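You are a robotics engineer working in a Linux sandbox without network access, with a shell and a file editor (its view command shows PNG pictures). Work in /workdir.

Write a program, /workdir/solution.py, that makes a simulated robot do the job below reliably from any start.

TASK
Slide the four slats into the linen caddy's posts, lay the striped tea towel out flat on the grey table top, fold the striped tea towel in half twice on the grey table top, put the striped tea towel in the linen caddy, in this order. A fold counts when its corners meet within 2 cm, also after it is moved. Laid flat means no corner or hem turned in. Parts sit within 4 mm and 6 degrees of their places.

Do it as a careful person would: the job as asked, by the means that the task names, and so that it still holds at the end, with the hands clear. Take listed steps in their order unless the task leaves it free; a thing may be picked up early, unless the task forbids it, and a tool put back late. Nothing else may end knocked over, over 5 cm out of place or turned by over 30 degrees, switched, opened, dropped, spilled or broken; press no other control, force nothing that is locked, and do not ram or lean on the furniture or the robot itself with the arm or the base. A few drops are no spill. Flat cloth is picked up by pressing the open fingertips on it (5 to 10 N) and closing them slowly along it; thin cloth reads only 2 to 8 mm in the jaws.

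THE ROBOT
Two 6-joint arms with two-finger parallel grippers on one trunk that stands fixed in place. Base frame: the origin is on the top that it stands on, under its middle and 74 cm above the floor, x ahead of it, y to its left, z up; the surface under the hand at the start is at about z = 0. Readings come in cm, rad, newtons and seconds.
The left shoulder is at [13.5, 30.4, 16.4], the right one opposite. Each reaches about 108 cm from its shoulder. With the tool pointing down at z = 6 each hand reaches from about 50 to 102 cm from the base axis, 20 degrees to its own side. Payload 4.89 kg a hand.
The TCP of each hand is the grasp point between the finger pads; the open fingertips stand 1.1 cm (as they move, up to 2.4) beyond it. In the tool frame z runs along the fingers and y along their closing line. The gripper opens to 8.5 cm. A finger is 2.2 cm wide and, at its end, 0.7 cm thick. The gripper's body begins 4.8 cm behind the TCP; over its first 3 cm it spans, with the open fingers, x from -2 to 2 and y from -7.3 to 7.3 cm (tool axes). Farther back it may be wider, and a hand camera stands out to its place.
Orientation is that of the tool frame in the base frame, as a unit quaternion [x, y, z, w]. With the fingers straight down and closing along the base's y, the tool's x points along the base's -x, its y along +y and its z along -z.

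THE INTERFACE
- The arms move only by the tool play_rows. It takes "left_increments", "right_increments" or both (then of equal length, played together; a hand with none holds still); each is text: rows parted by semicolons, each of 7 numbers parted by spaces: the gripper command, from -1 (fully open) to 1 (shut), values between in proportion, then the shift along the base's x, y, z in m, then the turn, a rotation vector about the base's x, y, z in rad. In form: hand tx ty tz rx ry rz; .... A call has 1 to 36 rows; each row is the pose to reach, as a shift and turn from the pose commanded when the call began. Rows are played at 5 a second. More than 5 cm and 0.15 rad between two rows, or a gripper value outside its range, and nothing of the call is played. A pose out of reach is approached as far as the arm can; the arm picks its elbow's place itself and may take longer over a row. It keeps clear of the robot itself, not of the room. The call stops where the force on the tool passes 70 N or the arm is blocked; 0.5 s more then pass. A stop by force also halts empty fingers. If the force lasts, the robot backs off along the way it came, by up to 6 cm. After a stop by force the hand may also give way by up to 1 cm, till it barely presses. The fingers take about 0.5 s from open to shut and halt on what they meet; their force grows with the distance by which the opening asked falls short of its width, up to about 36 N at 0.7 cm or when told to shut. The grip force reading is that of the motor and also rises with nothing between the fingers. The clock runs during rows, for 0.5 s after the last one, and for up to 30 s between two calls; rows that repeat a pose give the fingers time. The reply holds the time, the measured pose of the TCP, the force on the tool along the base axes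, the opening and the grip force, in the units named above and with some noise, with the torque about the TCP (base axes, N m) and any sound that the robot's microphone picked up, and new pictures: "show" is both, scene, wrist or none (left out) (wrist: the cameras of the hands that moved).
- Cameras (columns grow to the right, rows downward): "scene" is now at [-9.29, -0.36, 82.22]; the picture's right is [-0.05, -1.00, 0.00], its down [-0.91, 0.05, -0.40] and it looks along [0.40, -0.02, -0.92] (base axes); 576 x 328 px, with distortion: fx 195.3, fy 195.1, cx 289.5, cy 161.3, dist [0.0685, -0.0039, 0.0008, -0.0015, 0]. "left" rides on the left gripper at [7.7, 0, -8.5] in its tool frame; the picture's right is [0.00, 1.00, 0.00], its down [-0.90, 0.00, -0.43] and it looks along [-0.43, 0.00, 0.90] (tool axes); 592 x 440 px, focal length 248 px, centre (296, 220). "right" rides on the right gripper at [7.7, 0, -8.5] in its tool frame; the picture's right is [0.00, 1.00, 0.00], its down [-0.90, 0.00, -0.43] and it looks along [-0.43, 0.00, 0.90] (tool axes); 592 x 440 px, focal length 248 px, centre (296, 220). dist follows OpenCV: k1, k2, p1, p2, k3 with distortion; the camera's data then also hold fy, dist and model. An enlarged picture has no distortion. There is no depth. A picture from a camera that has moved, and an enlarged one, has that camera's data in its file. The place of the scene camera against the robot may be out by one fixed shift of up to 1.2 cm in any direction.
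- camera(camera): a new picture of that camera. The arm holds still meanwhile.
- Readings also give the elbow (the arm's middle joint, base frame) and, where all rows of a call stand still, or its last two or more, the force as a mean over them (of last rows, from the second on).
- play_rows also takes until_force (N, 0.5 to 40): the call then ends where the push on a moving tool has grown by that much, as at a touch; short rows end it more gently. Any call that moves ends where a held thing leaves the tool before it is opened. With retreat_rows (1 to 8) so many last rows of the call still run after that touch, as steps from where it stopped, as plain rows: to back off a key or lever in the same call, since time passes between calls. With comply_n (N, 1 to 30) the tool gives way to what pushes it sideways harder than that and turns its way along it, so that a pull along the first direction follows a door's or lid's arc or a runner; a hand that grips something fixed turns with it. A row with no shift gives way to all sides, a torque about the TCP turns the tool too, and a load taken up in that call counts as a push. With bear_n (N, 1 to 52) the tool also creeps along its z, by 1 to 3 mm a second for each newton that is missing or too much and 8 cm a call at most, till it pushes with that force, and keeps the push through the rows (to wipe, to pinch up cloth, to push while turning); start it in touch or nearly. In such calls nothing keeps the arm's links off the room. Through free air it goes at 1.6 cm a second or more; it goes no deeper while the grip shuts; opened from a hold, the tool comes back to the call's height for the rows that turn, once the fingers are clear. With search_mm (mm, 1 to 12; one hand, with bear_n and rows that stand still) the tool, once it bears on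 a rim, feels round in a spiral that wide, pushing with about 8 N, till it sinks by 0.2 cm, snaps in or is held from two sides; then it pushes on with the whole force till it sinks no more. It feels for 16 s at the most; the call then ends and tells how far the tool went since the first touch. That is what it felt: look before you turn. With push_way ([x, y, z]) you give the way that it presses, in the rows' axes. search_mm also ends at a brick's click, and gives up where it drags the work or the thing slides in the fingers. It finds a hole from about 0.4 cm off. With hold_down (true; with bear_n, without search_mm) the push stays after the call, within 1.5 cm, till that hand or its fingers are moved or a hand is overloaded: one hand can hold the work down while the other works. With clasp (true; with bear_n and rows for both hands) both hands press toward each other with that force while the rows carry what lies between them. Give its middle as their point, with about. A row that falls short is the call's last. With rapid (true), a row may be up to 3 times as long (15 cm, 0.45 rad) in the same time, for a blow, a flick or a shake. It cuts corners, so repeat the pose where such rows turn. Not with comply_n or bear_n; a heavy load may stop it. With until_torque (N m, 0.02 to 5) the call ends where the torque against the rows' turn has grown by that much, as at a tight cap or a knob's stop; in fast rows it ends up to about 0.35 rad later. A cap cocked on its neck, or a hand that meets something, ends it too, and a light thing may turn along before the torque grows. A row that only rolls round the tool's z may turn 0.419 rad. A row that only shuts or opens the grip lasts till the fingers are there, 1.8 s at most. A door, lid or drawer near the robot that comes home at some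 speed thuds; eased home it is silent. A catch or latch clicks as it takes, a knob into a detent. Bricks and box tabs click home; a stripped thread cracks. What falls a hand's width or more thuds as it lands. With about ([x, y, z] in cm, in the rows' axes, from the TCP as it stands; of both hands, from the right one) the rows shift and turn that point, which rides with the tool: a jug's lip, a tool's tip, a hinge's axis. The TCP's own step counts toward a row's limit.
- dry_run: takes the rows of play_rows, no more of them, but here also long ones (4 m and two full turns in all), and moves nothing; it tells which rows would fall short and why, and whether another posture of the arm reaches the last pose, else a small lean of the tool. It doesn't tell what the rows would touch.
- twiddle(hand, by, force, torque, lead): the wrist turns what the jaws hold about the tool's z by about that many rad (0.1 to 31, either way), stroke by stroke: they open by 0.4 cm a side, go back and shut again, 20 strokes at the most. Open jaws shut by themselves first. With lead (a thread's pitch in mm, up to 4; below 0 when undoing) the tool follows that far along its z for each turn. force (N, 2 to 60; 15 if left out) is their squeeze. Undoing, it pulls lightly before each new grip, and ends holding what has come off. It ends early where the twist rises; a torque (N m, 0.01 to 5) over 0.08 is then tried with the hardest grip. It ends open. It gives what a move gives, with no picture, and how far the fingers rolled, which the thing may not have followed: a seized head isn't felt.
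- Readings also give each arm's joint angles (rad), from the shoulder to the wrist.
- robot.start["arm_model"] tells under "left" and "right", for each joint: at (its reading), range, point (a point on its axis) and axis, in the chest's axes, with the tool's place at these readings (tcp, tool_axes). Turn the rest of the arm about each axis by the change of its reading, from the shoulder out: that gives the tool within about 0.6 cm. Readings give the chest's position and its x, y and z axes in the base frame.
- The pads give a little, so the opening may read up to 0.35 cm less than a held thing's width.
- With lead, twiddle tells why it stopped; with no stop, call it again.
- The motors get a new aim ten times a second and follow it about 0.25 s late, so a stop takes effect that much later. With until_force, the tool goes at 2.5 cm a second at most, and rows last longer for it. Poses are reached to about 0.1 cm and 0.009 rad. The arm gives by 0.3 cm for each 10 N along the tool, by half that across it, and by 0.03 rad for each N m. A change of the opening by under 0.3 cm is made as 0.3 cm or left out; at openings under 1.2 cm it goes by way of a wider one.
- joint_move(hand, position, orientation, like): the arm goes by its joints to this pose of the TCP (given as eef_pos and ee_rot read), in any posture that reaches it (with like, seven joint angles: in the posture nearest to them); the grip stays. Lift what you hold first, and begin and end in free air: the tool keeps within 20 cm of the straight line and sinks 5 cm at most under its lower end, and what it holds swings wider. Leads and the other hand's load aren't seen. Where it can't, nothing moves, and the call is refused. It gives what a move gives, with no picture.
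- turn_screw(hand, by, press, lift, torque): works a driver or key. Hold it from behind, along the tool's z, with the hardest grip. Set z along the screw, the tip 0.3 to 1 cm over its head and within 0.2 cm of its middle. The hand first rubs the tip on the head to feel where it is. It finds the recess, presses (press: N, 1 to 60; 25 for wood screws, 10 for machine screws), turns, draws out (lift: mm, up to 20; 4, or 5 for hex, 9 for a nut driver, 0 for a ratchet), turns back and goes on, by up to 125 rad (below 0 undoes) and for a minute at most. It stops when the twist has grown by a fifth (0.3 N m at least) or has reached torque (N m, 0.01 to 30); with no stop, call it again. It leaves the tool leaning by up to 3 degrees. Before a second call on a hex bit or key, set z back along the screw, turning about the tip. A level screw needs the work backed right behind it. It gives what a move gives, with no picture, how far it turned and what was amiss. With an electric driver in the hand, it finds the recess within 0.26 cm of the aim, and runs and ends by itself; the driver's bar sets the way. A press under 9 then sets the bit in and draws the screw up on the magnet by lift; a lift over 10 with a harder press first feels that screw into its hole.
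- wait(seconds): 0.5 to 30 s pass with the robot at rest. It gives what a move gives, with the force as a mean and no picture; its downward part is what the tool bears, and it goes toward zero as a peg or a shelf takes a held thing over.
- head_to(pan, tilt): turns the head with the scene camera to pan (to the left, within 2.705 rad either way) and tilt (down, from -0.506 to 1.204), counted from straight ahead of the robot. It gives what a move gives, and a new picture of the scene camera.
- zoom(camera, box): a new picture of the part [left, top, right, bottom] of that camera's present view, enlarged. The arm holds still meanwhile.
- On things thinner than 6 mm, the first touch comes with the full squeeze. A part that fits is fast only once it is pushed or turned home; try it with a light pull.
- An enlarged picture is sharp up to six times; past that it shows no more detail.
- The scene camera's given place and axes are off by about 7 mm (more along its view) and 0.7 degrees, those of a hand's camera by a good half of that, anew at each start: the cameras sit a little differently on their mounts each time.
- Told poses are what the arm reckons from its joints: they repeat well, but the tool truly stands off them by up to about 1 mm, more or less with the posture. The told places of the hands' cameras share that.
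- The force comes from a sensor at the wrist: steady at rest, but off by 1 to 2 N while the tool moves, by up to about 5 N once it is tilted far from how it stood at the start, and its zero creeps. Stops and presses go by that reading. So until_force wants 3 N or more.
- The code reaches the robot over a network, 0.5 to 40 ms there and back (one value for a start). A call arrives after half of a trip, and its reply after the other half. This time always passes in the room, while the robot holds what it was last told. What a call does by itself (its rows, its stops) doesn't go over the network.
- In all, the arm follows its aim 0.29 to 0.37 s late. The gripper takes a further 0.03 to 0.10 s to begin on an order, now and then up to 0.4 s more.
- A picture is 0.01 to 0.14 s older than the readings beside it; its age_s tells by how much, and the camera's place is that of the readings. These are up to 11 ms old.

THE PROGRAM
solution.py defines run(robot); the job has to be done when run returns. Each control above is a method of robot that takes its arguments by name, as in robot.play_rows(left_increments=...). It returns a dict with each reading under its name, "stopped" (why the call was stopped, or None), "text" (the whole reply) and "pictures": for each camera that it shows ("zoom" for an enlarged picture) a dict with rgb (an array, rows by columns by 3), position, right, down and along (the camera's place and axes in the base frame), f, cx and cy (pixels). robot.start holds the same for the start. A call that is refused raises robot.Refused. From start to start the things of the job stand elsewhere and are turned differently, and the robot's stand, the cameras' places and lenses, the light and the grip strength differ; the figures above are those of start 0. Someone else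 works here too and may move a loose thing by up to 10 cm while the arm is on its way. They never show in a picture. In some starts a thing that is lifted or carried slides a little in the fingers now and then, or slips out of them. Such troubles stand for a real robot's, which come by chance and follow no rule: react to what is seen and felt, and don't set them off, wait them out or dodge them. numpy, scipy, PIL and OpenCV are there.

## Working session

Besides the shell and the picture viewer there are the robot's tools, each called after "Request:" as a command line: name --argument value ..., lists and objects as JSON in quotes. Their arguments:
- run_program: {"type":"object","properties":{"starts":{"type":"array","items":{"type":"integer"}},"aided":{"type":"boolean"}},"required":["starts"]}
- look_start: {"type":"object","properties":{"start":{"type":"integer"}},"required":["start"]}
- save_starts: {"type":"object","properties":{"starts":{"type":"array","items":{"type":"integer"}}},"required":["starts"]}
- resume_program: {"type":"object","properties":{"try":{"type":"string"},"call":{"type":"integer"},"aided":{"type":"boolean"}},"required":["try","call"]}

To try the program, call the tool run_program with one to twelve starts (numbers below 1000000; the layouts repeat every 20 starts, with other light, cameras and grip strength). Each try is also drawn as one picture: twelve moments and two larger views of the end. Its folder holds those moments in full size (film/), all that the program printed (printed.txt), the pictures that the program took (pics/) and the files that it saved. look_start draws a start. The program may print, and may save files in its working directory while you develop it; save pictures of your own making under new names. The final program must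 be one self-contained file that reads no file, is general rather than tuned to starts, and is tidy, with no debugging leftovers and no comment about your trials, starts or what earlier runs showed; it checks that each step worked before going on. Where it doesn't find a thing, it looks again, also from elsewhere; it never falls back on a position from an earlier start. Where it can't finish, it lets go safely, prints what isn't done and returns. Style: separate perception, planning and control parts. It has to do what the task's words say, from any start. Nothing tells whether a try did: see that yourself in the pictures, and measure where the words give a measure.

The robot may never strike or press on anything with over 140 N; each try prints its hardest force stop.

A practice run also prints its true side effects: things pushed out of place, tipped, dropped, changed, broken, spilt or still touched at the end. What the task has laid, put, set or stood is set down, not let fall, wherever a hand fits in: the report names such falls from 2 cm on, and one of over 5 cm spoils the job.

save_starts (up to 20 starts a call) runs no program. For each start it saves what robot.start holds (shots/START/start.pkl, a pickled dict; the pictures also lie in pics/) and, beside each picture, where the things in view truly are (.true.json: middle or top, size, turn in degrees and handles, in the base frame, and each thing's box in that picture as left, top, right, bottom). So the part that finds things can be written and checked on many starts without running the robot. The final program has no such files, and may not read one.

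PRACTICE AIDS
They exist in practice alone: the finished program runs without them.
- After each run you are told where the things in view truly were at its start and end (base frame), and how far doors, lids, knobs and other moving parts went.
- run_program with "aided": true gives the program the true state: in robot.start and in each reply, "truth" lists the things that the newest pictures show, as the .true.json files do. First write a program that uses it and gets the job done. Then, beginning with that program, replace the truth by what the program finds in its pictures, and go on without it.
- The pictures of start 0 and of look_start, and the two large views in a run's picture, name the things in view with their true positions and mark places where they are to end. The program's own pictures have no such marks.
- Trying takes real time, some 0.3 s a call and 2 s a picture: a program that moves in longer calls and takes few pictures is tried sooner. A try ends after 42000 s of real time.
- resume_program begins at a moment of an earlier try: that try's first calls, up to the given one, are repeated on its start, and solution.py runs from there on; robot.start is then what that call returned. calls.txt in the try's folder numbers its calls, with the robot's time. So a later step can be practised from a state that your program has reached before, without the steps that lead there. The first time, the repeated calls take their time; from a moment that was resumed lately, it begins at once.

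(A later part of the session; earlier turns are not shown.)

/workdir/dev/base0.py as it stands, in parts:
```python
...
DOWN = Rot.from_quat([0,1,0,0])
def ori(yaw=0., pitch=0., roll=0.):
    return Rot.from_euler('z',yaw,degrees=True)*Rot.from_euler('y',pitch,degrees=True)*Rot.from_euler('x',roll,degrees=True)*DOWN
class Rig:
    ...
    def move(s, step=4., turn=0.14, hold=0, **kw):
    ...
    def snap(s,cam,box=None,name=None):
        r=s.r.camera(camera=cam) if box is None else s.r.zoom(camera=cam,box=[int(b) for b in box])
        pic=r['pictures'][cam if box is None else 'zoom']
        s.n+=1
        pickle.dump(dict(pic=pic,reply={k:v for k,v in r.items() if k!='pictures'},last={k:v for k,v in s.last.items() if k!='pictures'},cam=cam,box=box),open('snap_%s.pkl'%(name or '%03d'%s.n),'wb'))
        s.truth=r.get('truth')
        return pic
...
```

Request:
run_program --starts '[0]' --aided true

```text
start 0: the program ran to its end; ended at 5 s after 13 calls; force stops 0; side effects: none; picture: runs/002_start0/film.png
truly, at the start (base frame, cm): linen caddy middle [49.2, 16.6, 3.2], turned 97.0 degrees; long green slat middle [45.5, 32.9, 3.3], turned 180.0 degrees; short green slat middle [45.5, 36.3, 3.3], turned 180.0 degrees; short green slat middle [45.5, 39.7, 3.3], turned 180.0 degrees; long green slat middle [45.5, 43.1, 3.3], turned 180.0 degrees; striped tea towel middle [44.3, -17.4, 2.1], its own corners [[32.4, -19.8, 0.1], [35.9, -10.3, 0.1], [41.0, -10.1, 0.1], [53.1, -24.0, 0.1]], 21% lying open; grey table top top [27.0, -1.0, 0.0], turned 90.0 degrees; linen caddy top [49.2, 16.6, 0.8], turned 97.0 degrees; slat rack middle [45.5, 38.0, 1.1], turned 90.0 degrees
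truly, at the end (base frame, cm): linen caddy middle [49.2, 16.6, 3.2], turned 97.0 degrees; long green slat middle [45.5, 32.9, 3.3], turned 180.0 degrees; short green slat middle [45.5, 36.3, 3.3], turned 180.0 degrees; short green slat middle [45.5, 39.7, 3.3], turned 180.0 degrees; long green slat middle [45.5, 43.1, 3.3], turned 180.0 degrees; striped tea towel middle [44.3, -17.4, 2.1], its own corners [[32.4, -19.8, 0.1], [35.9, -10.3, 0.1], [41.0, -10.1, 0.1], [53.1, -24.0, 0.1]], 21% lying open; grey table top top [27.0, -1.0, 0.0], turned 90.0 degrees; linen caddy top [49.2, 16.6, 0.8], turned 97.0 degrees; slat rack middle [45.5, 38.0, 1.1], turned 90.0 degrees
0.0, 2.2]}]
t=2.1 left cmd [44. 30. 24.] is [44.02, 29.97, 24.0] F [-0.1, 0.0, 0.2] op 8.53 0.0 q [-0.031, -0.093, 0.0, 1.888, 1.532, 1.58, -0.031]
t=2.1 right cmd [ 44. -25.  25.] is [43.97, -25.03, 25.02] F [0.0, -0.2, -0.3] op 8.53 0.0 q [0.077, -0.065, 0.0, 1.838, 1.515, 1.545, 0.075]
clock: 2.1
left_eef_pos: [44.02, 29.97, 24.0]
left_ee_rot: [0.0, 0.991, 0.0, -0.131]
left_wrist_force: [-0.1, 0.0, 0.2]
left_wrist_torque: [0.03, 0.0, -0.02]
left_opening: 8.53
left_grip_force: 0.0
left_joint angles: [-0.031, -0.093, 0.0, 1.888, 1.532, 1.58, -0.031]
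left_elbow: [2.09, 41.2, 58.71]
right_eef_pos: [43.97, -25.03, 25.02]
right_ee_rot: [0.001, 0.992, 0.003, -0.129]
right_wrist_force: [0.0, -0.2, -0.3]
right_wrist_torque: [0.02, 0.04, -0.01]
right_opening: 8.53
right_grip_force: 0.0
right_joint angles: [0.077, -0.065, 0.0, 1.838, 1.515, 1.545, 0.075]
right_elbow: [3.19, -41.5, 58.8]
left joints allow a turn about the tool's z of: [2.967, -2.967]
right joints allow a turn about the tool's z of: [2.967, -3.142]
chest position: [-0.01, 0.0, 16.4]
chest axes: [[1.0, -0.0002, 0.0], [0.0002, 1.0, 0.0], [0.0, 0.0, 1.0]]
head pan, tilt: [-0.054, 1.157]
{'position': array([-9.29, -0.37, 82.22]), 'right': array([-0.0539, -0.9985,  0.    ]), 'down': array([-0.9141,  0.0494, -0.4026]), 'along': array([ 0.402 , -0.0217, -0.9154]), 'f': 603.7, 'cx': 359.7, 'cy': 288.9, 'age_s': 0.046} (326, 576, 3)
t=3.6 left cmd [42. 27. 10.] is [41.99, 27.02, 10.03] F [-0.3, -0.5, 0.5] op 8.53 0.1 q [0.044, -0.094, 0.0, 2.339, 2.243, 1.571, 0.044]
t=3.6 right cmd [ 44. -18.  14.] is [43.95, -17.92, 13.95] F [0.3, -0.9, -0.7] op 8.53 0.1 q [0.222, 0.15, 0.0, 1.909, 1.717, 1.497, 0.208]
{'position': array([34.34, 27.07, 18.46]), 'right': array([-8.e-04,  1.e+00, -2.e-04]), 'down': array([9.027e-01, 7.000e-04, 4.302e-01]), 'along': array([ 4.302e-01,  1.000e-04, -9.027e-01]), 'f': 1465.3, 'cx': 503.2, 'cy': 823.8, 'age_s': 0.036} (440, 592, 3)
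{'position': array([34.35, 27.07, 18.46]), 'right': array([-8.e-04,  1.e+00, -4.e-04]), 'down': array([9.026e-01, 8.000e-04, 4.305e-01]), 'along': array([ 4.305e-01, -1.000e-04, -9.026e-01]), 'f': 1465.3, 'cx': -449.9, 'cy': 1108.0, 'age_s': 0.023} (440, 592, 3)
t=5.3 left cmd [28. 20.  6.] is [27.94, 20.07, 5.96] F [-0.5, 0.9, -0.8] op 8.53 0.1 q [0.595, -0.157, 0.0, 2.651, 2.649, 1.888, 1.094]
t=5.3 right cmd [ 30. -18.  10.] is [30.01, -17.97, 10.01] F [-0.3, 0.3, 0.6] op 8.53 0.1 q [0.435, -0.286, 0.0, 2.545, 2.416, 1.644, 0.431]
7.842413425445557
```

```bash
cd /workdir; ls -R runs | head -60; head -c 600 runs/002_start0/printed.txt; cat runs/002_start0/calls.txt | cut -c1-200
```

```text
runs:
002_start0

runs/002_start0:
calls.txt
film
film.png
pics
printed.txt
snap_001.pkl
snap_002.pkl
snap_003.pkl
snap_004.pkl
snap_005.pkl
snap_006.pkl
snap_007.pkl
snap_008.pkl
snap_009.pkl
snap_010.pkl
solution.py

runs/002_start0/film:
00_0s.png
01_0s.png
02_0s.png
03_5s.png
04_5s.png
05_5s.png
06_5s.png
07_5s.png
08_5s.png
09_5s.png
10_5s.png
11_5s.png

runs/002_start0/pics:
000_left.json
000_left.png
000_right.json
000_right.png
000_scene.json
000_scene.png
002_left.json
002_left.png
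003_right.json
003_right.png
004_zoom.json
004_zoom.png
006_right.json
006_right.png
007_left.json
007_left.png
008_zoom.json
008_zoom.png
009_zoom.json
009_zoom.png
012_left.json
012_left.png
013_right.json
013_right.png
/workdir/runs/002_start0 3.13.15 (main, Aug  5 2026, 12:25:43) [GCC 15.3.0]
[{'name': 'linen caddy', 'centre': [49.2, 16.6, 3.2], 'size': [23.5, 29.5, 6.4], 'yaw': 97.0, 'tilt': 0, 'foot_top_z': [0.0, 6.4]}, {'name': 'long green slat', 'centre': [45.5, 32.9, 3.3], 'size': [25.9, 0.6, 5.0], 'yaw': 180.0, 'tilt': 0, 'foot_top_z': [0.8, 5.8]}, {'name': 'short green slat', 'centre': [45.5, 36.3, 3.3], 'size': [19.9, 0.6, 5.0], 'yaw': 180.0, 'tilt': 0, 'foot_top_z': [0.8, 5.8]}, {'name': 'short green slat', 'centre': [45.5, 39.7, 3.3], 'size': [19.9, 0.6, 5.0], 'yaw': 180.0, 'tilt': 0, 'foot_top_z'1 2.1 s play_rows
2 2.1 s camera
3 2.1 s camera
4 2.1 s zoom
5 3.6 s play_rows
6 3.6 s camera
7 3.6 s camera
8 3.6 s zoom
9 3.7 s zoom
10 5.3 s play_rows
11 5.3 s camera
12 5.4 s camera
13 5.4 s zoom
```

View /workdir/runs/002_start0/film.png

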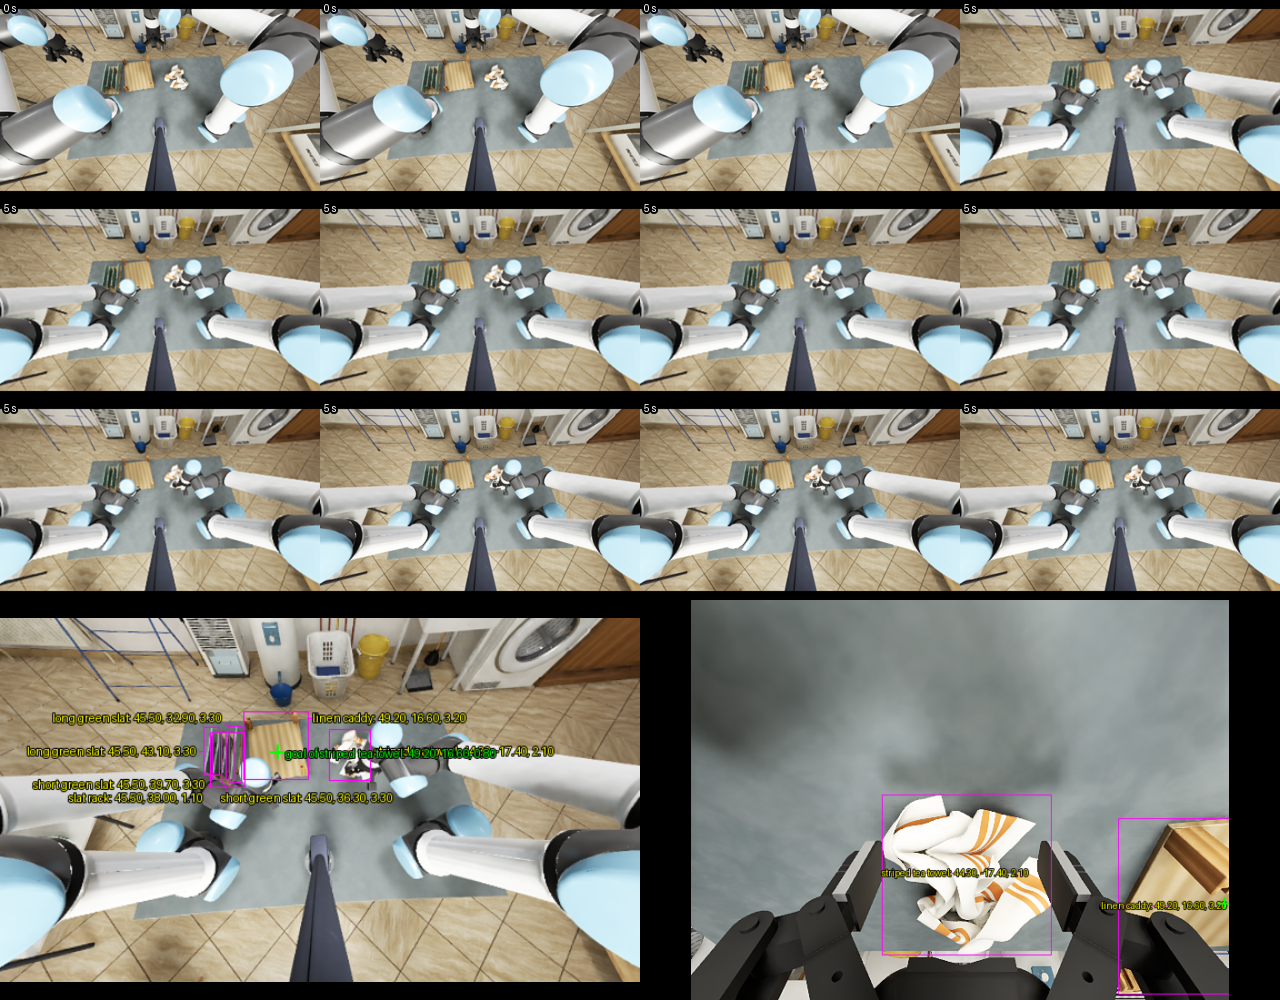

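```bash
cd /workdir && cat > dev/mont.py <<'EOF'
import sys,cv2,numpy as np,pickle,os
def load(f):
    if f.endswith('.pkl'): return pickle.load(open(f,'rb'))['pic']['rgb'][...,::-1].copy()
    return cv2.imread(f)
def mont(ims,cols,out,scale=1.,names=None):
    h=max(i.shape[0] for i in ims); w=max(i.shape[1] for i in ims)
    rows=(len(ims)+cols-1)//cols
    M=np.zeros((rows*h,cols*w,3),np.uint8)
    for k,i in enumerate(ims):
        y,x=k//cols*h,k%cols*w
        M[y:y+i.shape[0],x:x+i.shape[1]]=i if i.ndim==3 else i[...,None]
        if names: cv2.putText(M,names[k],(x+4,y+int(16/scale)),0,.5/scale,(0,255,255),max(1,int(round(1/scale))))
    if scale!=1: M=cv2.resize(M,None,fx=scale,fy=scale,interpolation=cv2.INTER_AREA)
    cv2.imwrite(out,M)
if __name__=='__main__':
    out,cols,scale=sys.argv[1],int(sys.argv[2]),float(sys.argv[3]); fs=sys.argv[4:]
    mont([load(f) for f in fs],cols,out,scale,[os.path.basename(f)[:-4] for f in fs])
EOF
python3 dev/mont.py v/a.png 3 1 runs/002_start0/snap_00[1-7].pkl runs/002_start0/snap_008.pkl runs/002_start0/snap_010.pkl
```

```text
(no output)
```

View /workdir/v/a.png

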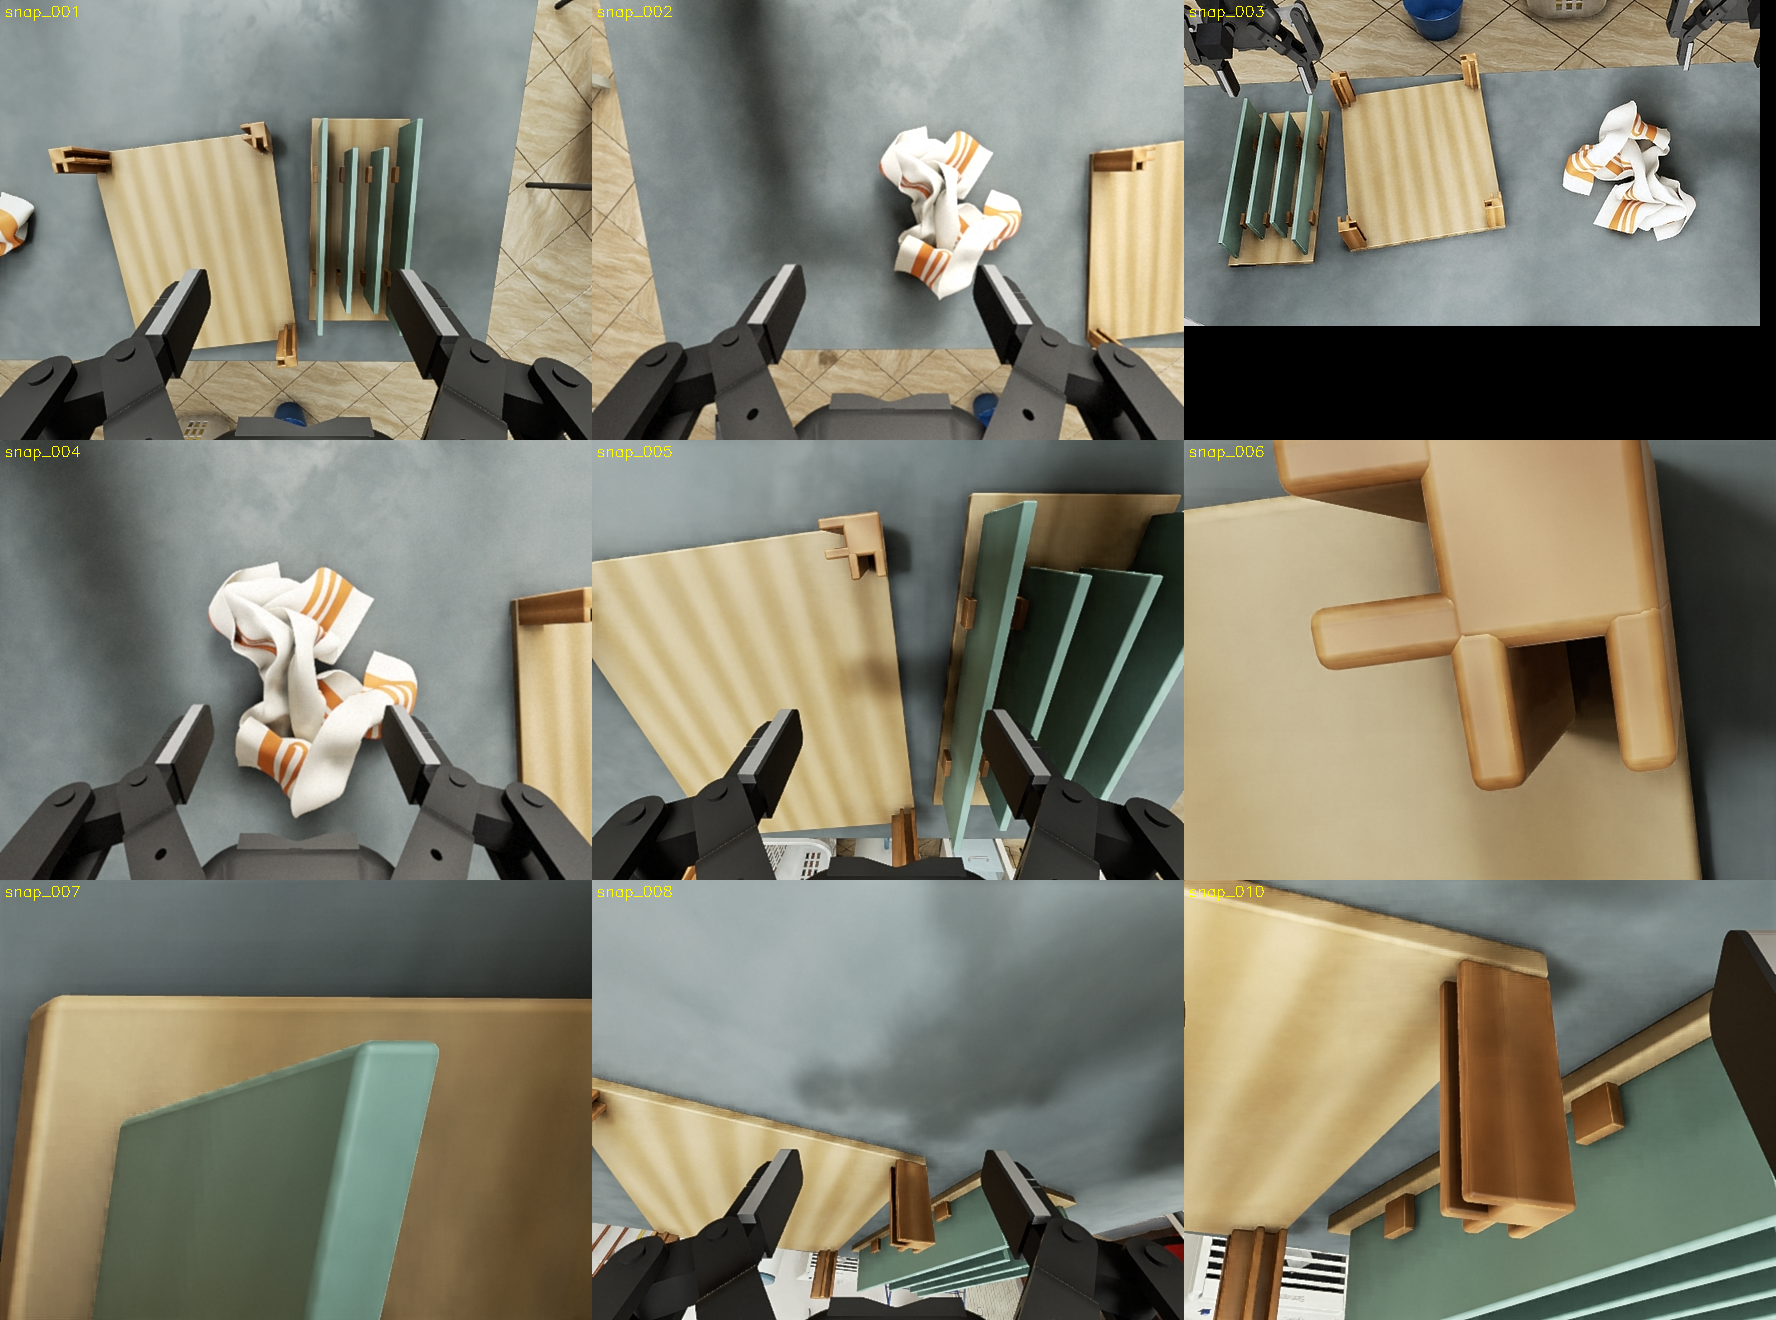

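```bash
cd /workdir && cat >> dev/base0.py <<'EOF'
def gcmd(w): return 1-2*w/8.5
def towel(g,box=(200,60,420,190)):
    g.snap('scene',box)
    for t in g.truth or []:
        if 'towel' in t['name']:
            print('TOWEL',g.n,{k:v for k,v in t.items() if k!='name'}); return np.array(t['own_corners'])
def pinch(g,h,xy,yaw,w=4.,f=7.,R=None):
    R=ori(yaw) if R is None else R
    g.move(**{h:([xy[0],xy[1],9],R,gcmd(w))})
    g.move(**{h:([xy[0],xy[1],3.2],R)},step=2)
    g.move(**{h:([xy[0],xy[1],0.5],R)},step=.3,until_force=4)
    print(g.last['text'][-300:])
    g.snap(h)
    g.move(**{h:(None,None,1.)},n=10,hold=2,bear_n=f)
    print(g.last['text'][-300:])
    g.snap(h)
EOF
cat > dev/e2.py <<'EOF'
def run(robot):
    g=Rig(robot); t0=time.time()
    g.move(right=([40,-40,25],ori(0)),left=([36,10,24],ori(0)))
    C=towel(g)
    pinch(g,'left',C[1][:2]+[0.3,-1.5],-10)
    g.move(left=(g.p['left']+[0,0,6],),step=2); g.snap('left'); towel(g)
    g.move(left=([30,5,12],),step=2); g.snap('left'); C=towel(g)
    print(time.time()-t0)
    g.move(left=([35,-10,62],),step=3); g.snap('left'); C=towel(g,(100,0,500,228))
    g.move(right=([35,-45,25],ori(90,-60)))
    g.snap('right')
    robot.wait(seconds=2); g.snap('right');  C=towel(g,(100,0,500,228))
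    print(time.time()-t0)
EOF
cat dev/base0.py dev/e2.py > solution.py
```

```text
(no output)
```

Request:
run_program --starts '[0]' --aided true

```text
start 0: the program ran to its end; ended at 30 s after 22 calls; force stops 0; side effects: striped tea towel is still touched; picture: runs/003_start0/film.png
truly, at the start (base frame, cm): linen caddy middle [49.2, 16.6, 3.2], turned 97.0 degrees; long green slat middle [45.5, 32.9, 3.3], turned 180.0 degrees; short green slat middle [45.5, 36.3, 3.3], turned 180.0 degrees; short green slat middle [45.5, 39.7, 3.3], turned 180.0 degrees; long green slat middle [45.5, 43.1, 3.3], turned 180.0 degrees; striped tea towel middle [44.3, -17.4, 2.1], its own corners [[32.4, -19.8, 0.1], [35.9, -10.3, 0.1], [41.0, -10.1, 0.1], [53.1, -24.0, 0.1]], 21% lying open; grey table top top [27.0, -1.0, 0.0], turned 90.0 degrees; linen caddy top [49.2, 16.6, 0.8], turned 97.0 degrees; slat rack middle [45.5, 38.0, 1.1], turned 90.0 degrees
truly, at the end (base frame, cm): linen caddy middle [49.2, 16.6, 3.2], turned 97.0 degrees; long green slat middle [45.5, 32.9, 3.3], turned 180.0 degrees; short green slat middle [45.5, 36.3, 3.3], turned 180.0 degrees; short green slat middle [45.5, 39.7, 3.3], turned 180.0 degrees; long green slat middle [45.5, 43.1, 3.3], turned 180.0 degrees; striped tea towel middle [36.4, -9.5, 30.5], its own corners [[33.0, -12.9, 29.4], [35.2, -8.5, 55.6], [35.6, -0.1, 16.5], [35.7, -16.3, 5.1]], 13% lying open; grey table top top [27.0, -1.0, 0.0], turned 90.0 degrees; linen caddy top [49.2, 16.6, 0.8], turned 97.0 degrees
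 -11.8, 2.44] F [-1.0, 0.0, 0.6] op 4.03 0.1 q [0.84, 0.527, 0.0, 1.785, 2.311, 1.569, 0.668]
 -2.269]
chest position: [-0.01, 0.0, 16.4]
chest axes: [[1.0, 0.0, 0.0], [0.0, 1.0, 0.0], [0.0, 0.0, 1.0]]
head pan, tilt: [-0.054, 1.157]
stopped in row 5 (left hand): the force on the tool changed by as much as was asked; the commanded pose now lies on the row's line, as far along as the tool got
STOP None
t=16.0 left cmd [ 36.22 -11.88   2.57] is [36.22, -11.88, 2.57] F [-1.9, -1.4, 6.2] op 0.23 13.5 q [0.84, 0.524, 0.0, 1.791, 2.32, 1.567, 0.667]
nt angles: [-0.346, -0.422, 0.0, 2.145, 1.721, 1.571, -0.346]
right_elbow: [-10.19, -35.41, 55.19]
left joints allow a turn about the tool's z of: [3.665, -2.269]
chest position: [-0.01, 0.0, 16.4]
chest axes: [[1.0, 0.0, 0.0001], [0.0, 1.0, 0.0], [-0.0001, 0.0, 1.0]]
head pan, tilt: [-0.054, 1.157]
t=17.3 left cmd [ 36.22 -11.88   8.57] is [36.14, -11.74, 8.19] F [0.0, 0.1, -0.8] op 0.23 13.6 q [0.84, 0.438, 0.0, 1.747, 2.189, 1.569, 0.668]
TOWEL 5 {'centre': [44.3, -17.2, 2.4], 'corners': [[36.9, -25.8, 1.7], [56.1, -17.8, 2.8], [45.1, -6.6, 1.1], [32.3, -19.4, 0.1]], 'top_z': 6.8, 'own_corners': [[32.3, -19.4, 0.1], [36.7, -11.2, 4.7], [41.0, -10.1, 0.1], [53.2, -24.0, 0.1]], 'lies_open': 0.2}
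t=20.0 left cmd [30.  5. 12.] is [29.97, 5.1, 11.63] F [-0.3, -0.5, -0.5] op 0.23 12.9 q [0.684, 0.003, 0.0, 2.197, 2.206, 1.567, 0.513]
TOWEL 7 {'centre': [41.5, -10.5, 2.5], 'corners': [[51.8, -23.5, 0.3], [56.7, -16.6, 2.1], [28.4, 5.3, 9.4], [28.5, -13.9, 0.8]], 'top_z': 10.3, 'own_corners': [[31.0, -7.6, 0.1], [30.5, 5.6, 8.1], [42.0, -6.0, 0.1], [51.8, -23.5, 0.3]], 'lies_open': 0.34}
52.19030785560608
t=24.3 left cmd [ 35. -10.  62.] is [34.67, -9.1, 59.1] F [-1.1, 0.1, -1.0] op 0.23 13.8 q [0.827, 0.583, 0.0, 0.061, 0.649, 1.569, 0.656]
TOWEL 9 {'centre': [36.1, -9.7, 30.5], 'corners': [[38.7, -17.8, 7.9], [44.6, -14.2, 10.9], [35.8, -0.5, 16.4], [28.4, -2.9, 28.1]], 'top_z': 57.8, 'own_corners': [[32.4, -12.9, 29.3], [35.2, -8.6, 55.6], [35.8, -0.5, 16.4], [35.1, -16.4, 5.2]], 'lies_open': 0.12}
t=27.8 right cmd [ 35. -45.  25.] is [34.96, -45.03, 24.99] F [-4.6, 1.2, -1.2] op 8.53 0.1 q [-1.059, -0.178, 0.0, 2.08, 0.918, 1.129, -2.868]
TOWEL 12 {'centre': [36.4, -9.5, 30.5], 'corners': [[39.7, -16.5, 7.7], [45.8, -11.2, 11.5], [35.6, -0.1, 16.5], [28.2, -3.3, 28.1]], 'top_z': 57.8, 'own_corners': [[33.0, -12.9, 29.4], [35.2, -8.5, 55.6], [35.6, -0.1, 16.5], [35.7, -16.3, 5.1]], 'lies_open': 0.13}
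84.17762517929077
```

```bash
cd /workdir; head -c 2500 runs/003_start0/printed.txt; cat runs/003_start0/calls.txt; python3 dev/mont.py v/a.png 3 1 runs/003_start0/snap_00[2346789].pkl runs/003_start0/snap_01[12].pkl
```

```text
t=3.1 left cmd [36. 10. 24.] is [35.92, 9.98, 23.99] F [-0.4, 0.3, -0.7] op 8.53 0.0 q [0.51, -0.143, 0.0, 1.979, 1.836, 1.573, 0.508]
t=3.1 right cmd [ 40. -40.  25.] is [39.96, -39.93, 25.01] F [-0.3, 0.5, 0.2] op 8.53 0.0 q [-0.344, -0.422, 0.0, 2.145, 1.721, 1.571, -0.344]
TOWEL 1 {'centre': [44.3, -17.4, 2.1], 'corners': [[35.5, -24.8, 1.7], [53.1, -24.0, 0.1], [48.0, -7.8, 1.2], [35.9, -10.3, 0.1]], 'top_z': 6.2, 'own_corners': [[32.4, -19.8, 0.1], [35.9, -10.3, 0.1], [41.0, -10.1, 0.1], [53.1, -24.0, 0.1]], 'lies_open': 0.21}
t=5.1 left cmd [ 36.2 -11.8   9. ] is [36.18, -11.78, 9.02] F [-0.4, 0.4, -0.8] op 4.03 0.0 q [0.841, 0.429, 0.0, 1.73, 2.154, 1.571, 0.67]
t=6.4 left cmd [ 36.2 -11.8   3.2] is [36.19, -11.77, 3.21] F [-0.1, 0.3, 0.0] op 4.03 0.1 q [0.84, 0.515, 0.0, 1.78, 2.29, 1.571, 0.668]
STOP stopped in row 5 (left hand): the force on the tool changed by as much as was asked; the commanded pose now lies on the row's line, as far along as the tool got
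t=8.0 left cmd [ 36.21 -11.8    2.44] is [36.21, -11.8, 2.44] F [-1.0, 0.0, 0.6] op 4.03 0.1 q [0.84, 0.527, 0.0, 1.785, 2.311, 1.569, 0.668]
 -2.269]
chest position: [-0.01, 0.0, 16.4]
chest axes: [[1.0, 0.0, 0.0], [0.0, 1.0, 0.0], [0.0, 0.0, 1.0]]
head pan, tilt: [-0.054, 1.157]
stopped in row 5 (left hand): the force on the tool changed by as much as was asked; the commanded pose now lies on the row's line, as far along as the tool got
STOP None
t=16.0 left cmd [ 36.22 -11.88   2.57] is [36.22, -11.88, 2.57] F [-1.9, -1.4, 6.2] op 0.23 13.5 q [0.84, 0.524, 0.0, 1.791, 2.32, 1.567, 0.667]
nt angles: [-0.346, -0.422, 0.0, 2.145, 1.721, 1.571, -0.346]
right_elbow: [-10.19, -35.41, 55.19]
left joints allow a turn about the tool's z of: [3.665, -2.269]
chest position: [-0.01, 0.0, 16.4]
chest axes: [[1.0, 0.0, 0.0001], [0.0, 1.0, 0.0], [-0.0001, 0.0, 1.0]]
head pan, tilt: [-0.054, 1.157]
t=17.3 left cmd [ 36.22 -11.88   8.57] is [36.14, -11.74, 8.19] F [0.0, 0.1, -0.8] op 0.23 13.6 q [0.84, 0.438, 0.0, 1.747, 2.189, 1.569, 0.668]
TOWEL 5 {'centre': [44.3, -17.2, 2.4], 'corners': [[36.9, -25.8, 1.7], [56.1, -17.8, 2.8], [45.1, -6.6, 1.1], [32.3, -19.4, 0.1]], 'top_z': 6.8, 'own_corners': [[32.3, -19.4, 0.1], [36.7, -11.2, 4.7], [41.0, -10.1, 0.1], [53.2, -24.0, 0.1]], 'lies_open': 0.2}
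t=20.0 left cmd [30.  5. 12.] is [29.97, 5.1, 11.63] F [-0.3, -0.5, -0.5] op 0.23 12.9 q [0.684, 0.003, 0.0, 2.197, 2.206, 1.567, 0.513]
TOWEL 7 {'centre': [41.5, -10.5, 2.5], 'corners': [[51.8, -23.5, 0.3], [56.71 3.1 s play_rows
2 3.1 s zoom
3 5.1 s play_rows
4 6.4 s play_rows
5 8.0 s play_rows
6 8.0 s camera
7 16.0 s play_rows
8 16.0 s camera
9 17.3 s play_rows
10 17.3 s camera
11 17.4 s zoom
12 20.0 s play_rows
13 20.0 s camera
14 20.0 s zoom
15 24.3 s play_rows
16 24.4 s camera
17 24.4 s zoom
18 27.8 s play_rows
19 27.8 s camera
20 30.4 s wait
21 30.4 s camera
22 30.4 s zoom
```

View /workdir/v/a.png

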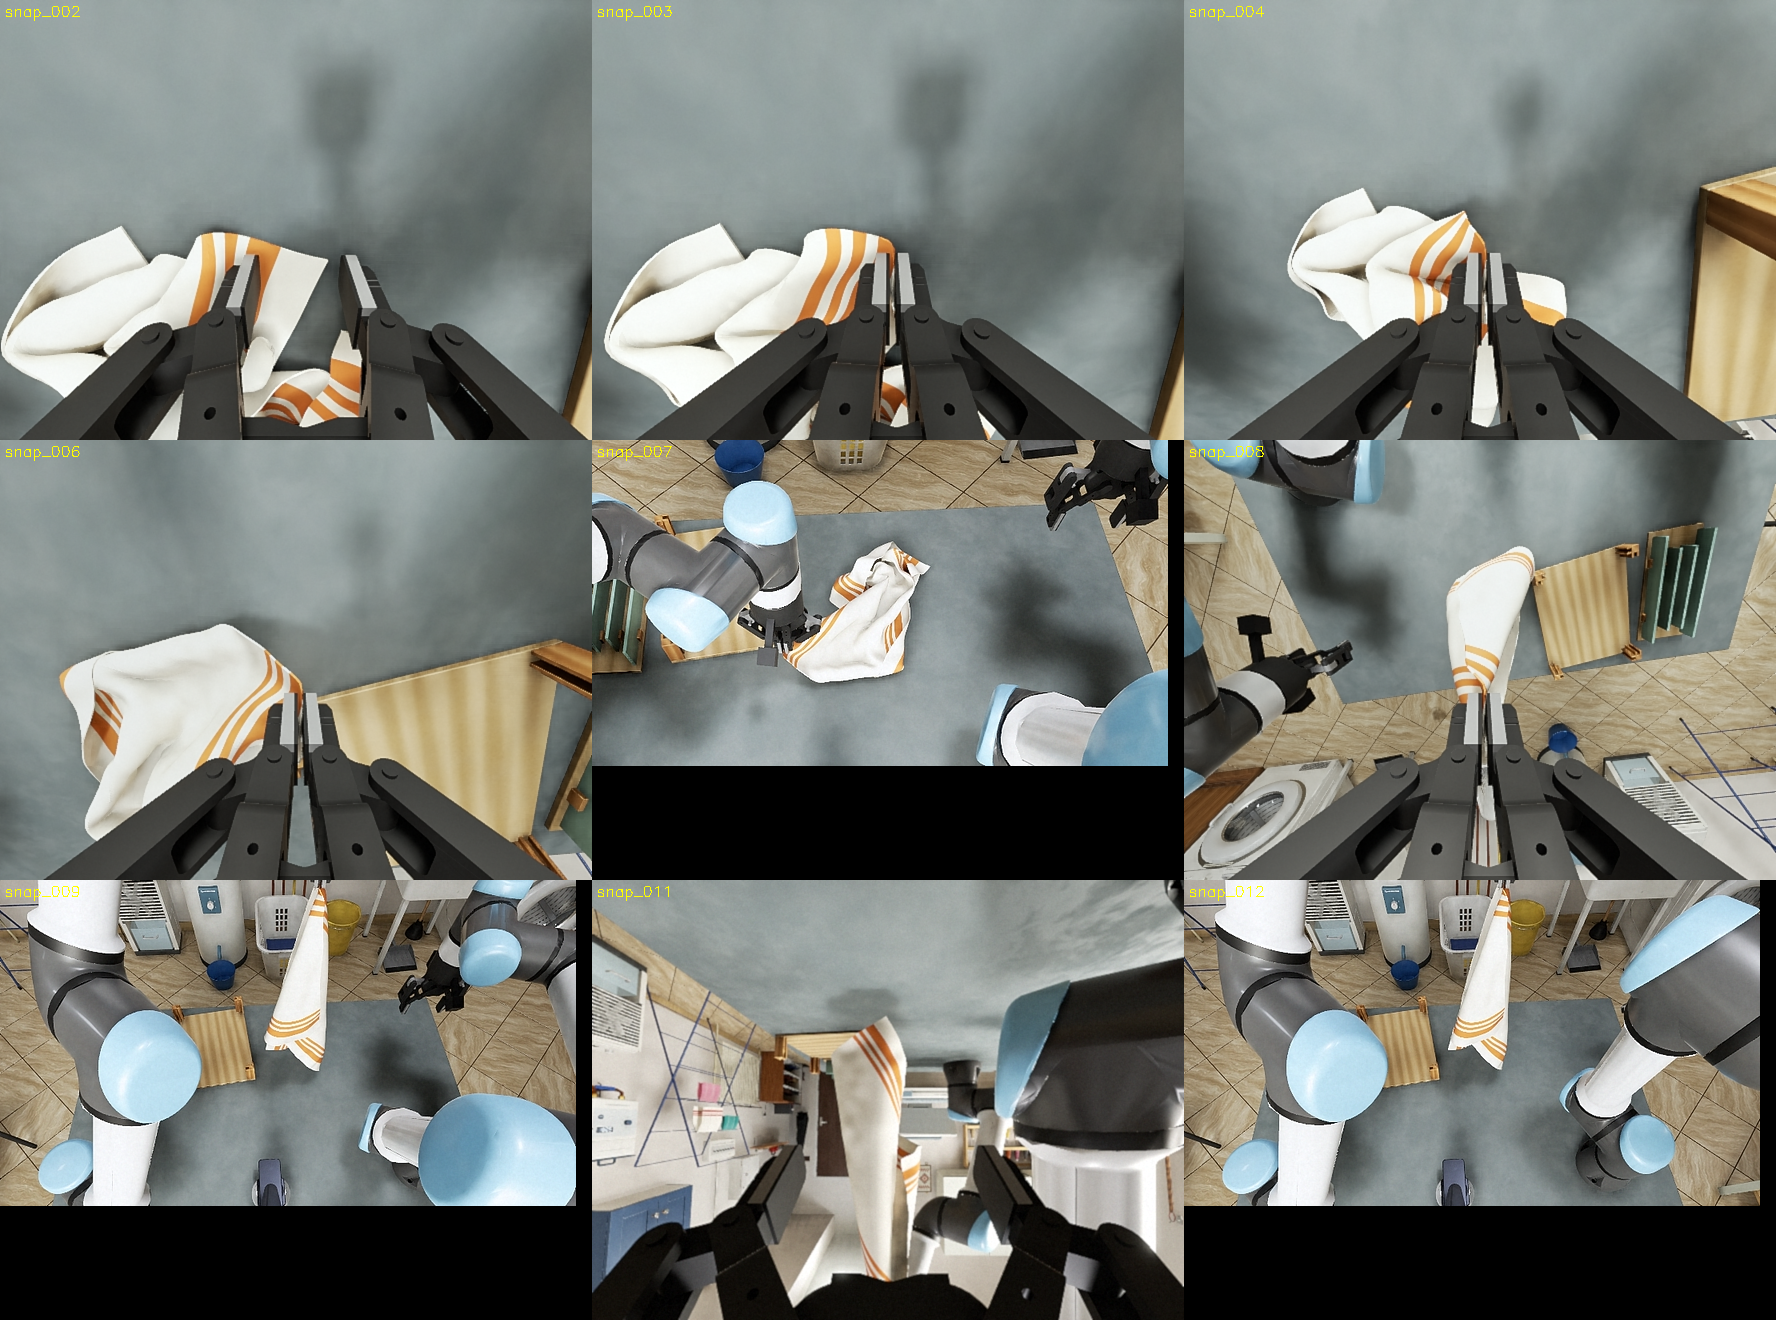

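```bash
cd /workdir && cat >> dev/base0.py <<'EOF'
def dry(g,h,p,R):
    row=' '.join('%.4f'%v for v in [g.g[h],*((np.array(p)-g.p[h])/100),*(R*g.R[h].inv()).as_rotvec()])
    r=g.r.dry_run(**{h+'_increments':row}); print('DRY',h,p,(R*DOWN.inv()).as_euler('ZYX',degrees=True).round(),r['text'][:330].replace('\n',' | '))
EOF
cat > dev/e3.py <<'EOF'
def run(robot):
    g=Rig(robot); t0=time.time()
    g.move(right=([40,-45,15],ori(0)),left=([36,10,24],ori(0)))
    for yaw in (0,90,-90):
        for x in (36,33,30,27,24):
            dry(g,'right',[x,-51,2.6],ori(yaw))
    for p in ([20,-20,2.6],[15,-10,2.6],[25,-30,2.6],[30,-51,36],[22,-51,36],[40,-15,62]): dry(g,'right',p,ori(0))
    for p in ([60,-10,2.6],[60,-30,2.6],[35,-40,2.6],[30,-8,36],[15,0,2.6]): dry(g,'left',p,ori(0))
    g.move(left=([40,25,24],ori(0)))
    C=towel(g)
    pinch(g,'right',C[2][:2]+[1.3,-1.0],-20,w=3.5)
    g.move(right=(g.p['right']+[0,0,12],),step=2); towel(g)
    g.move(right=([45,-45,22],ori(0)),step=2); C=towel(g)
    pinch(g,'left',C[1][:2]+[0.3,-1.5],25,w=3.5)
    g.move(left=(g.p['left']+[0,0,12],),step=2)
    g.move(left=([36,-10,38],ori(0)),right=([36,-44,38],ori(0)),step=2); towel(g)
    for k in range(12):
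        r=g.move(right=(g.p['right']+[0,-1,0],),hold=3)
        if r['right_wrist_force'][1]>3: break
    towel(g); g.snap('left'); g.snap('right')
    print(time.time()-t0)
    g.move(right=(g.p['right']+[0,.5,0],))
    def both(d,**k): g.move(left=(g.p['left']+d,),right=(g.p['right']+d,),**k)
    both(np.array([-6,0,-3]),step=2)
    both(np.array([26,0,-28]),step=2); towel(g)
    both(np.array([6,0,-4]),step=1); towel(g)
    g.move(left=(None,None,gcmd(3.5)),right=(None,None,gcmd(3.5)),n=4); g.snap('left'); g.snap('right')
    both(np.array([0,0,20])); towel(g); g.snap('left'); g.snap('right')
    print(time.time()-t0)
EOF
cat dev/base0.py dev/e3.py > solution.py
```

```text
(no output)
```

Request:
run_program --starts '[1]' --aided true

```text
start 1: the program ran to its end; ended at 76 s after 76 calls; force stops 0; side effects: none; picture: runs/004_start1/film.png
truly, at the start (base frame, cm): linen caddy middle [46.4, 8.1, 3.2], turned 91.0 degrees; long green slat middle [46.7, 23.8, 3.3], turned -177.0 degrees; short green slat middle [46.6, 27.2, 3.3], turned -177.0 degrees; short green slat middle [46.4, 30.5, 3.3], turned -177.0 degrees; long green slat middle [46.2, 33.9, 3.3], turned -177.0 degrees; striped tea towel middle [44.3, -27.4, 2.1], its own corners [[32.4, -29.8, 0.1], [35.9, -20.3, 0.1], [41.0, -20.1, 0.1], [53.1, -34.0, 0.1]], 21% lying open; grey table top top [27.0, -11.0, 0.0], turned 90.0 degrees; linen caddy top [46.4, 8.1, 0.8], turned 91.0 degrees; slat rack middle [46.5, 28.9, 1.1], turned 93.0 degrees
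truly, at the end (base frame, cm): linen caddy middle [46.4, 8.1, 3.2], turned 91.0 degrees; long green slat middle [46.7, 23.8, 3.3], turned -177.0 degrees; short green slat middle [46.6, 27.2, 3.3], turned -177.0 degrees; short green slat middle [46.4, 30.5, 3.3], turned -177.0 degrees; striped tea towel middle [45.6, -14.3, 1.1], its own corners [[39.5, -6.2, 0.1], [62.5, -10.6, 0.5], [55.3, -3.6, 0.1], [48.7, -33.1, 0.4]], 40% lying open; grey table top top [27.0, -11.0, 0.0], turned 90.0 degrees; linen caddy top [46.4, 8.1, 0.8], turned 91.0 degrees
_z': 36.6, 'own_corners': [[38.2, -6.2, 10.6], [36.3, -9.9, 35.1], [54.4, -3.8, 0.1], [47.9, -33.2, 0.4]], 'lies_open': 0.37}
180.5657024383545
t=63.1 right cmd [ 36.  -55.5  38. ] is [35.98, -55.52, 37.94] F [0.1, 0.0, -0.4] op 0.0 35.5 q [-0.843, -0.45, 0.0, 1.829, 1.381, 1.571, -0.841]
t=64.6 left cmd [ 30. -10.  35.] is [30.02, -9.95, 34.6] F [0.2, 0.4, -0.2] op 0.2 44.4 q [0.902, 0.154, 0.0, 1.405, 1.557, 1.574, 0.904]
t=64.6 right cmd [ 30.  -55.5  35. ] is [30.0, -55.51, 34.96] F [0.9, 0.7, -0.1] op 0.0 35.1 q [-1.023, -0.613, 0.0, 1.977, 1.368, 1.569, -1.021]
t=69.3 left cmd [ 56. -10.   7.] is [55.95, -9.93, 6.65] F [-0.3, 0.3, -0.2] op 0.2 43.3 q [0.62, 0.672, 0.0, 1.398, 2.068, 1.574, 0.62]
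t=69.3 right cmd [ 56.  -55.5   7. ] is [56.01, -55.46, 7.0] F [0.1, -0.1, -0.3] op 0.0 35.7 q [-0.525, 0.26, 0.0, 2.046, 2.306, 1.571, -0.522]
TOWEL 12 {'centre': [42.4, -14.8, 1.4], 'corners': [[47.9, -33.2, 0.4], [58.1, -9.9, 4.3], [38.1, -4.3, 0.2], [27.1, -13.3, 0.4]], 'top_z': 5.7, 'own_corners': [[37.7, -7.0, 0.1], [56.3, -9.9, 4.2], [54.0, -3.8, 0.1], [47.9, -33.2, 0.4]], 'lies_open': 0.41}
t=71.6 left cmd [ 62. -10.   3.] is [61.89, -9.93, 2.71] F [-1.4, -0.1, 2.5] op 0.2 44.2 q [0.572, 0.81, 0.0, 1.26, 2.066, 1.574, 0.572]
t=71.6 right cmd [ 62.  -55.5   3. ] is [61.94, -55.45, 2.96] F [0.1, 0.3, -0.3] op 0.0 35.5 q [-0.471, 0.442, 0.0, 1.911, 2.354, 1.571, -0.469]
TOWEL 13 {'centre': [45.7, -14.2, 1.2], 'corners': [[48.7, -33.1, 0.4], [64.0, -9.9, 0.4], [35.1, -5.0, 3.4], [32.5, -15.0, 1.7]], 'top_z': 4.6, 'own_corners': [[39.4, -6.2, 0.1], [62.3, -9.9, 0.2], [55.2, -3.6, 0.1], [48.7, -33.1, 0.4]], 'lies_open': 0.39}
t=73.9 left cmd [ 62. -10.   3.] is [61.98, -9.95, 2.64] F [-0.2, 0.7, 0.2] op 3.52 0.1 q [0.572, 0.812, 0.0, 1.257, 2.066, 1.571, 0.571]
t=73.9 right cmd [ 62.  -55.5   3. ] is [61.93, -55.55, 2.95] F [0.1, 0.5, -0.2] op 3.49 0.1 q [-0.473, 0.442, 0.0, 1.913, 2.354, 1.571, -0.471]
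t=75.7 left cmd [ 62. -10.  23.] is [61.97, -9.97, 22.59] F [0.1, 0.3, -0.8] op 3.52 0.1 q [0.572, 0.663, 0.0, 0.984, 1.646, 1.571, 0.572]
t=75.7 right cmd [ 62.  -55.5  23. ] is [61.92, -55.52, 22.97] F [-0.1, 0.3, -0.8] op 3.49 0.0 q [-0.473, 0.197, 0.0, 1.656, 1.854, 1.571, -0.469]
TOWEL 16 {'centre': [45.6, -14.3, 1.1], 'corners': [[48.7, -33.1, 0.4], [63.4, -11.4, 1.3], [35.6, -4.6, 3.2], [32.4, -15.0, 1.2]], 'top_z': 4.6, 'own_corners': [[39.5, -6.2, 0.1], [62.5, -10.6, 0.5], [55.3, -3.6, 0.1], [48.7, -33.1, 0.4]], 'lies_open': 0.4}
236.05043411254883
```

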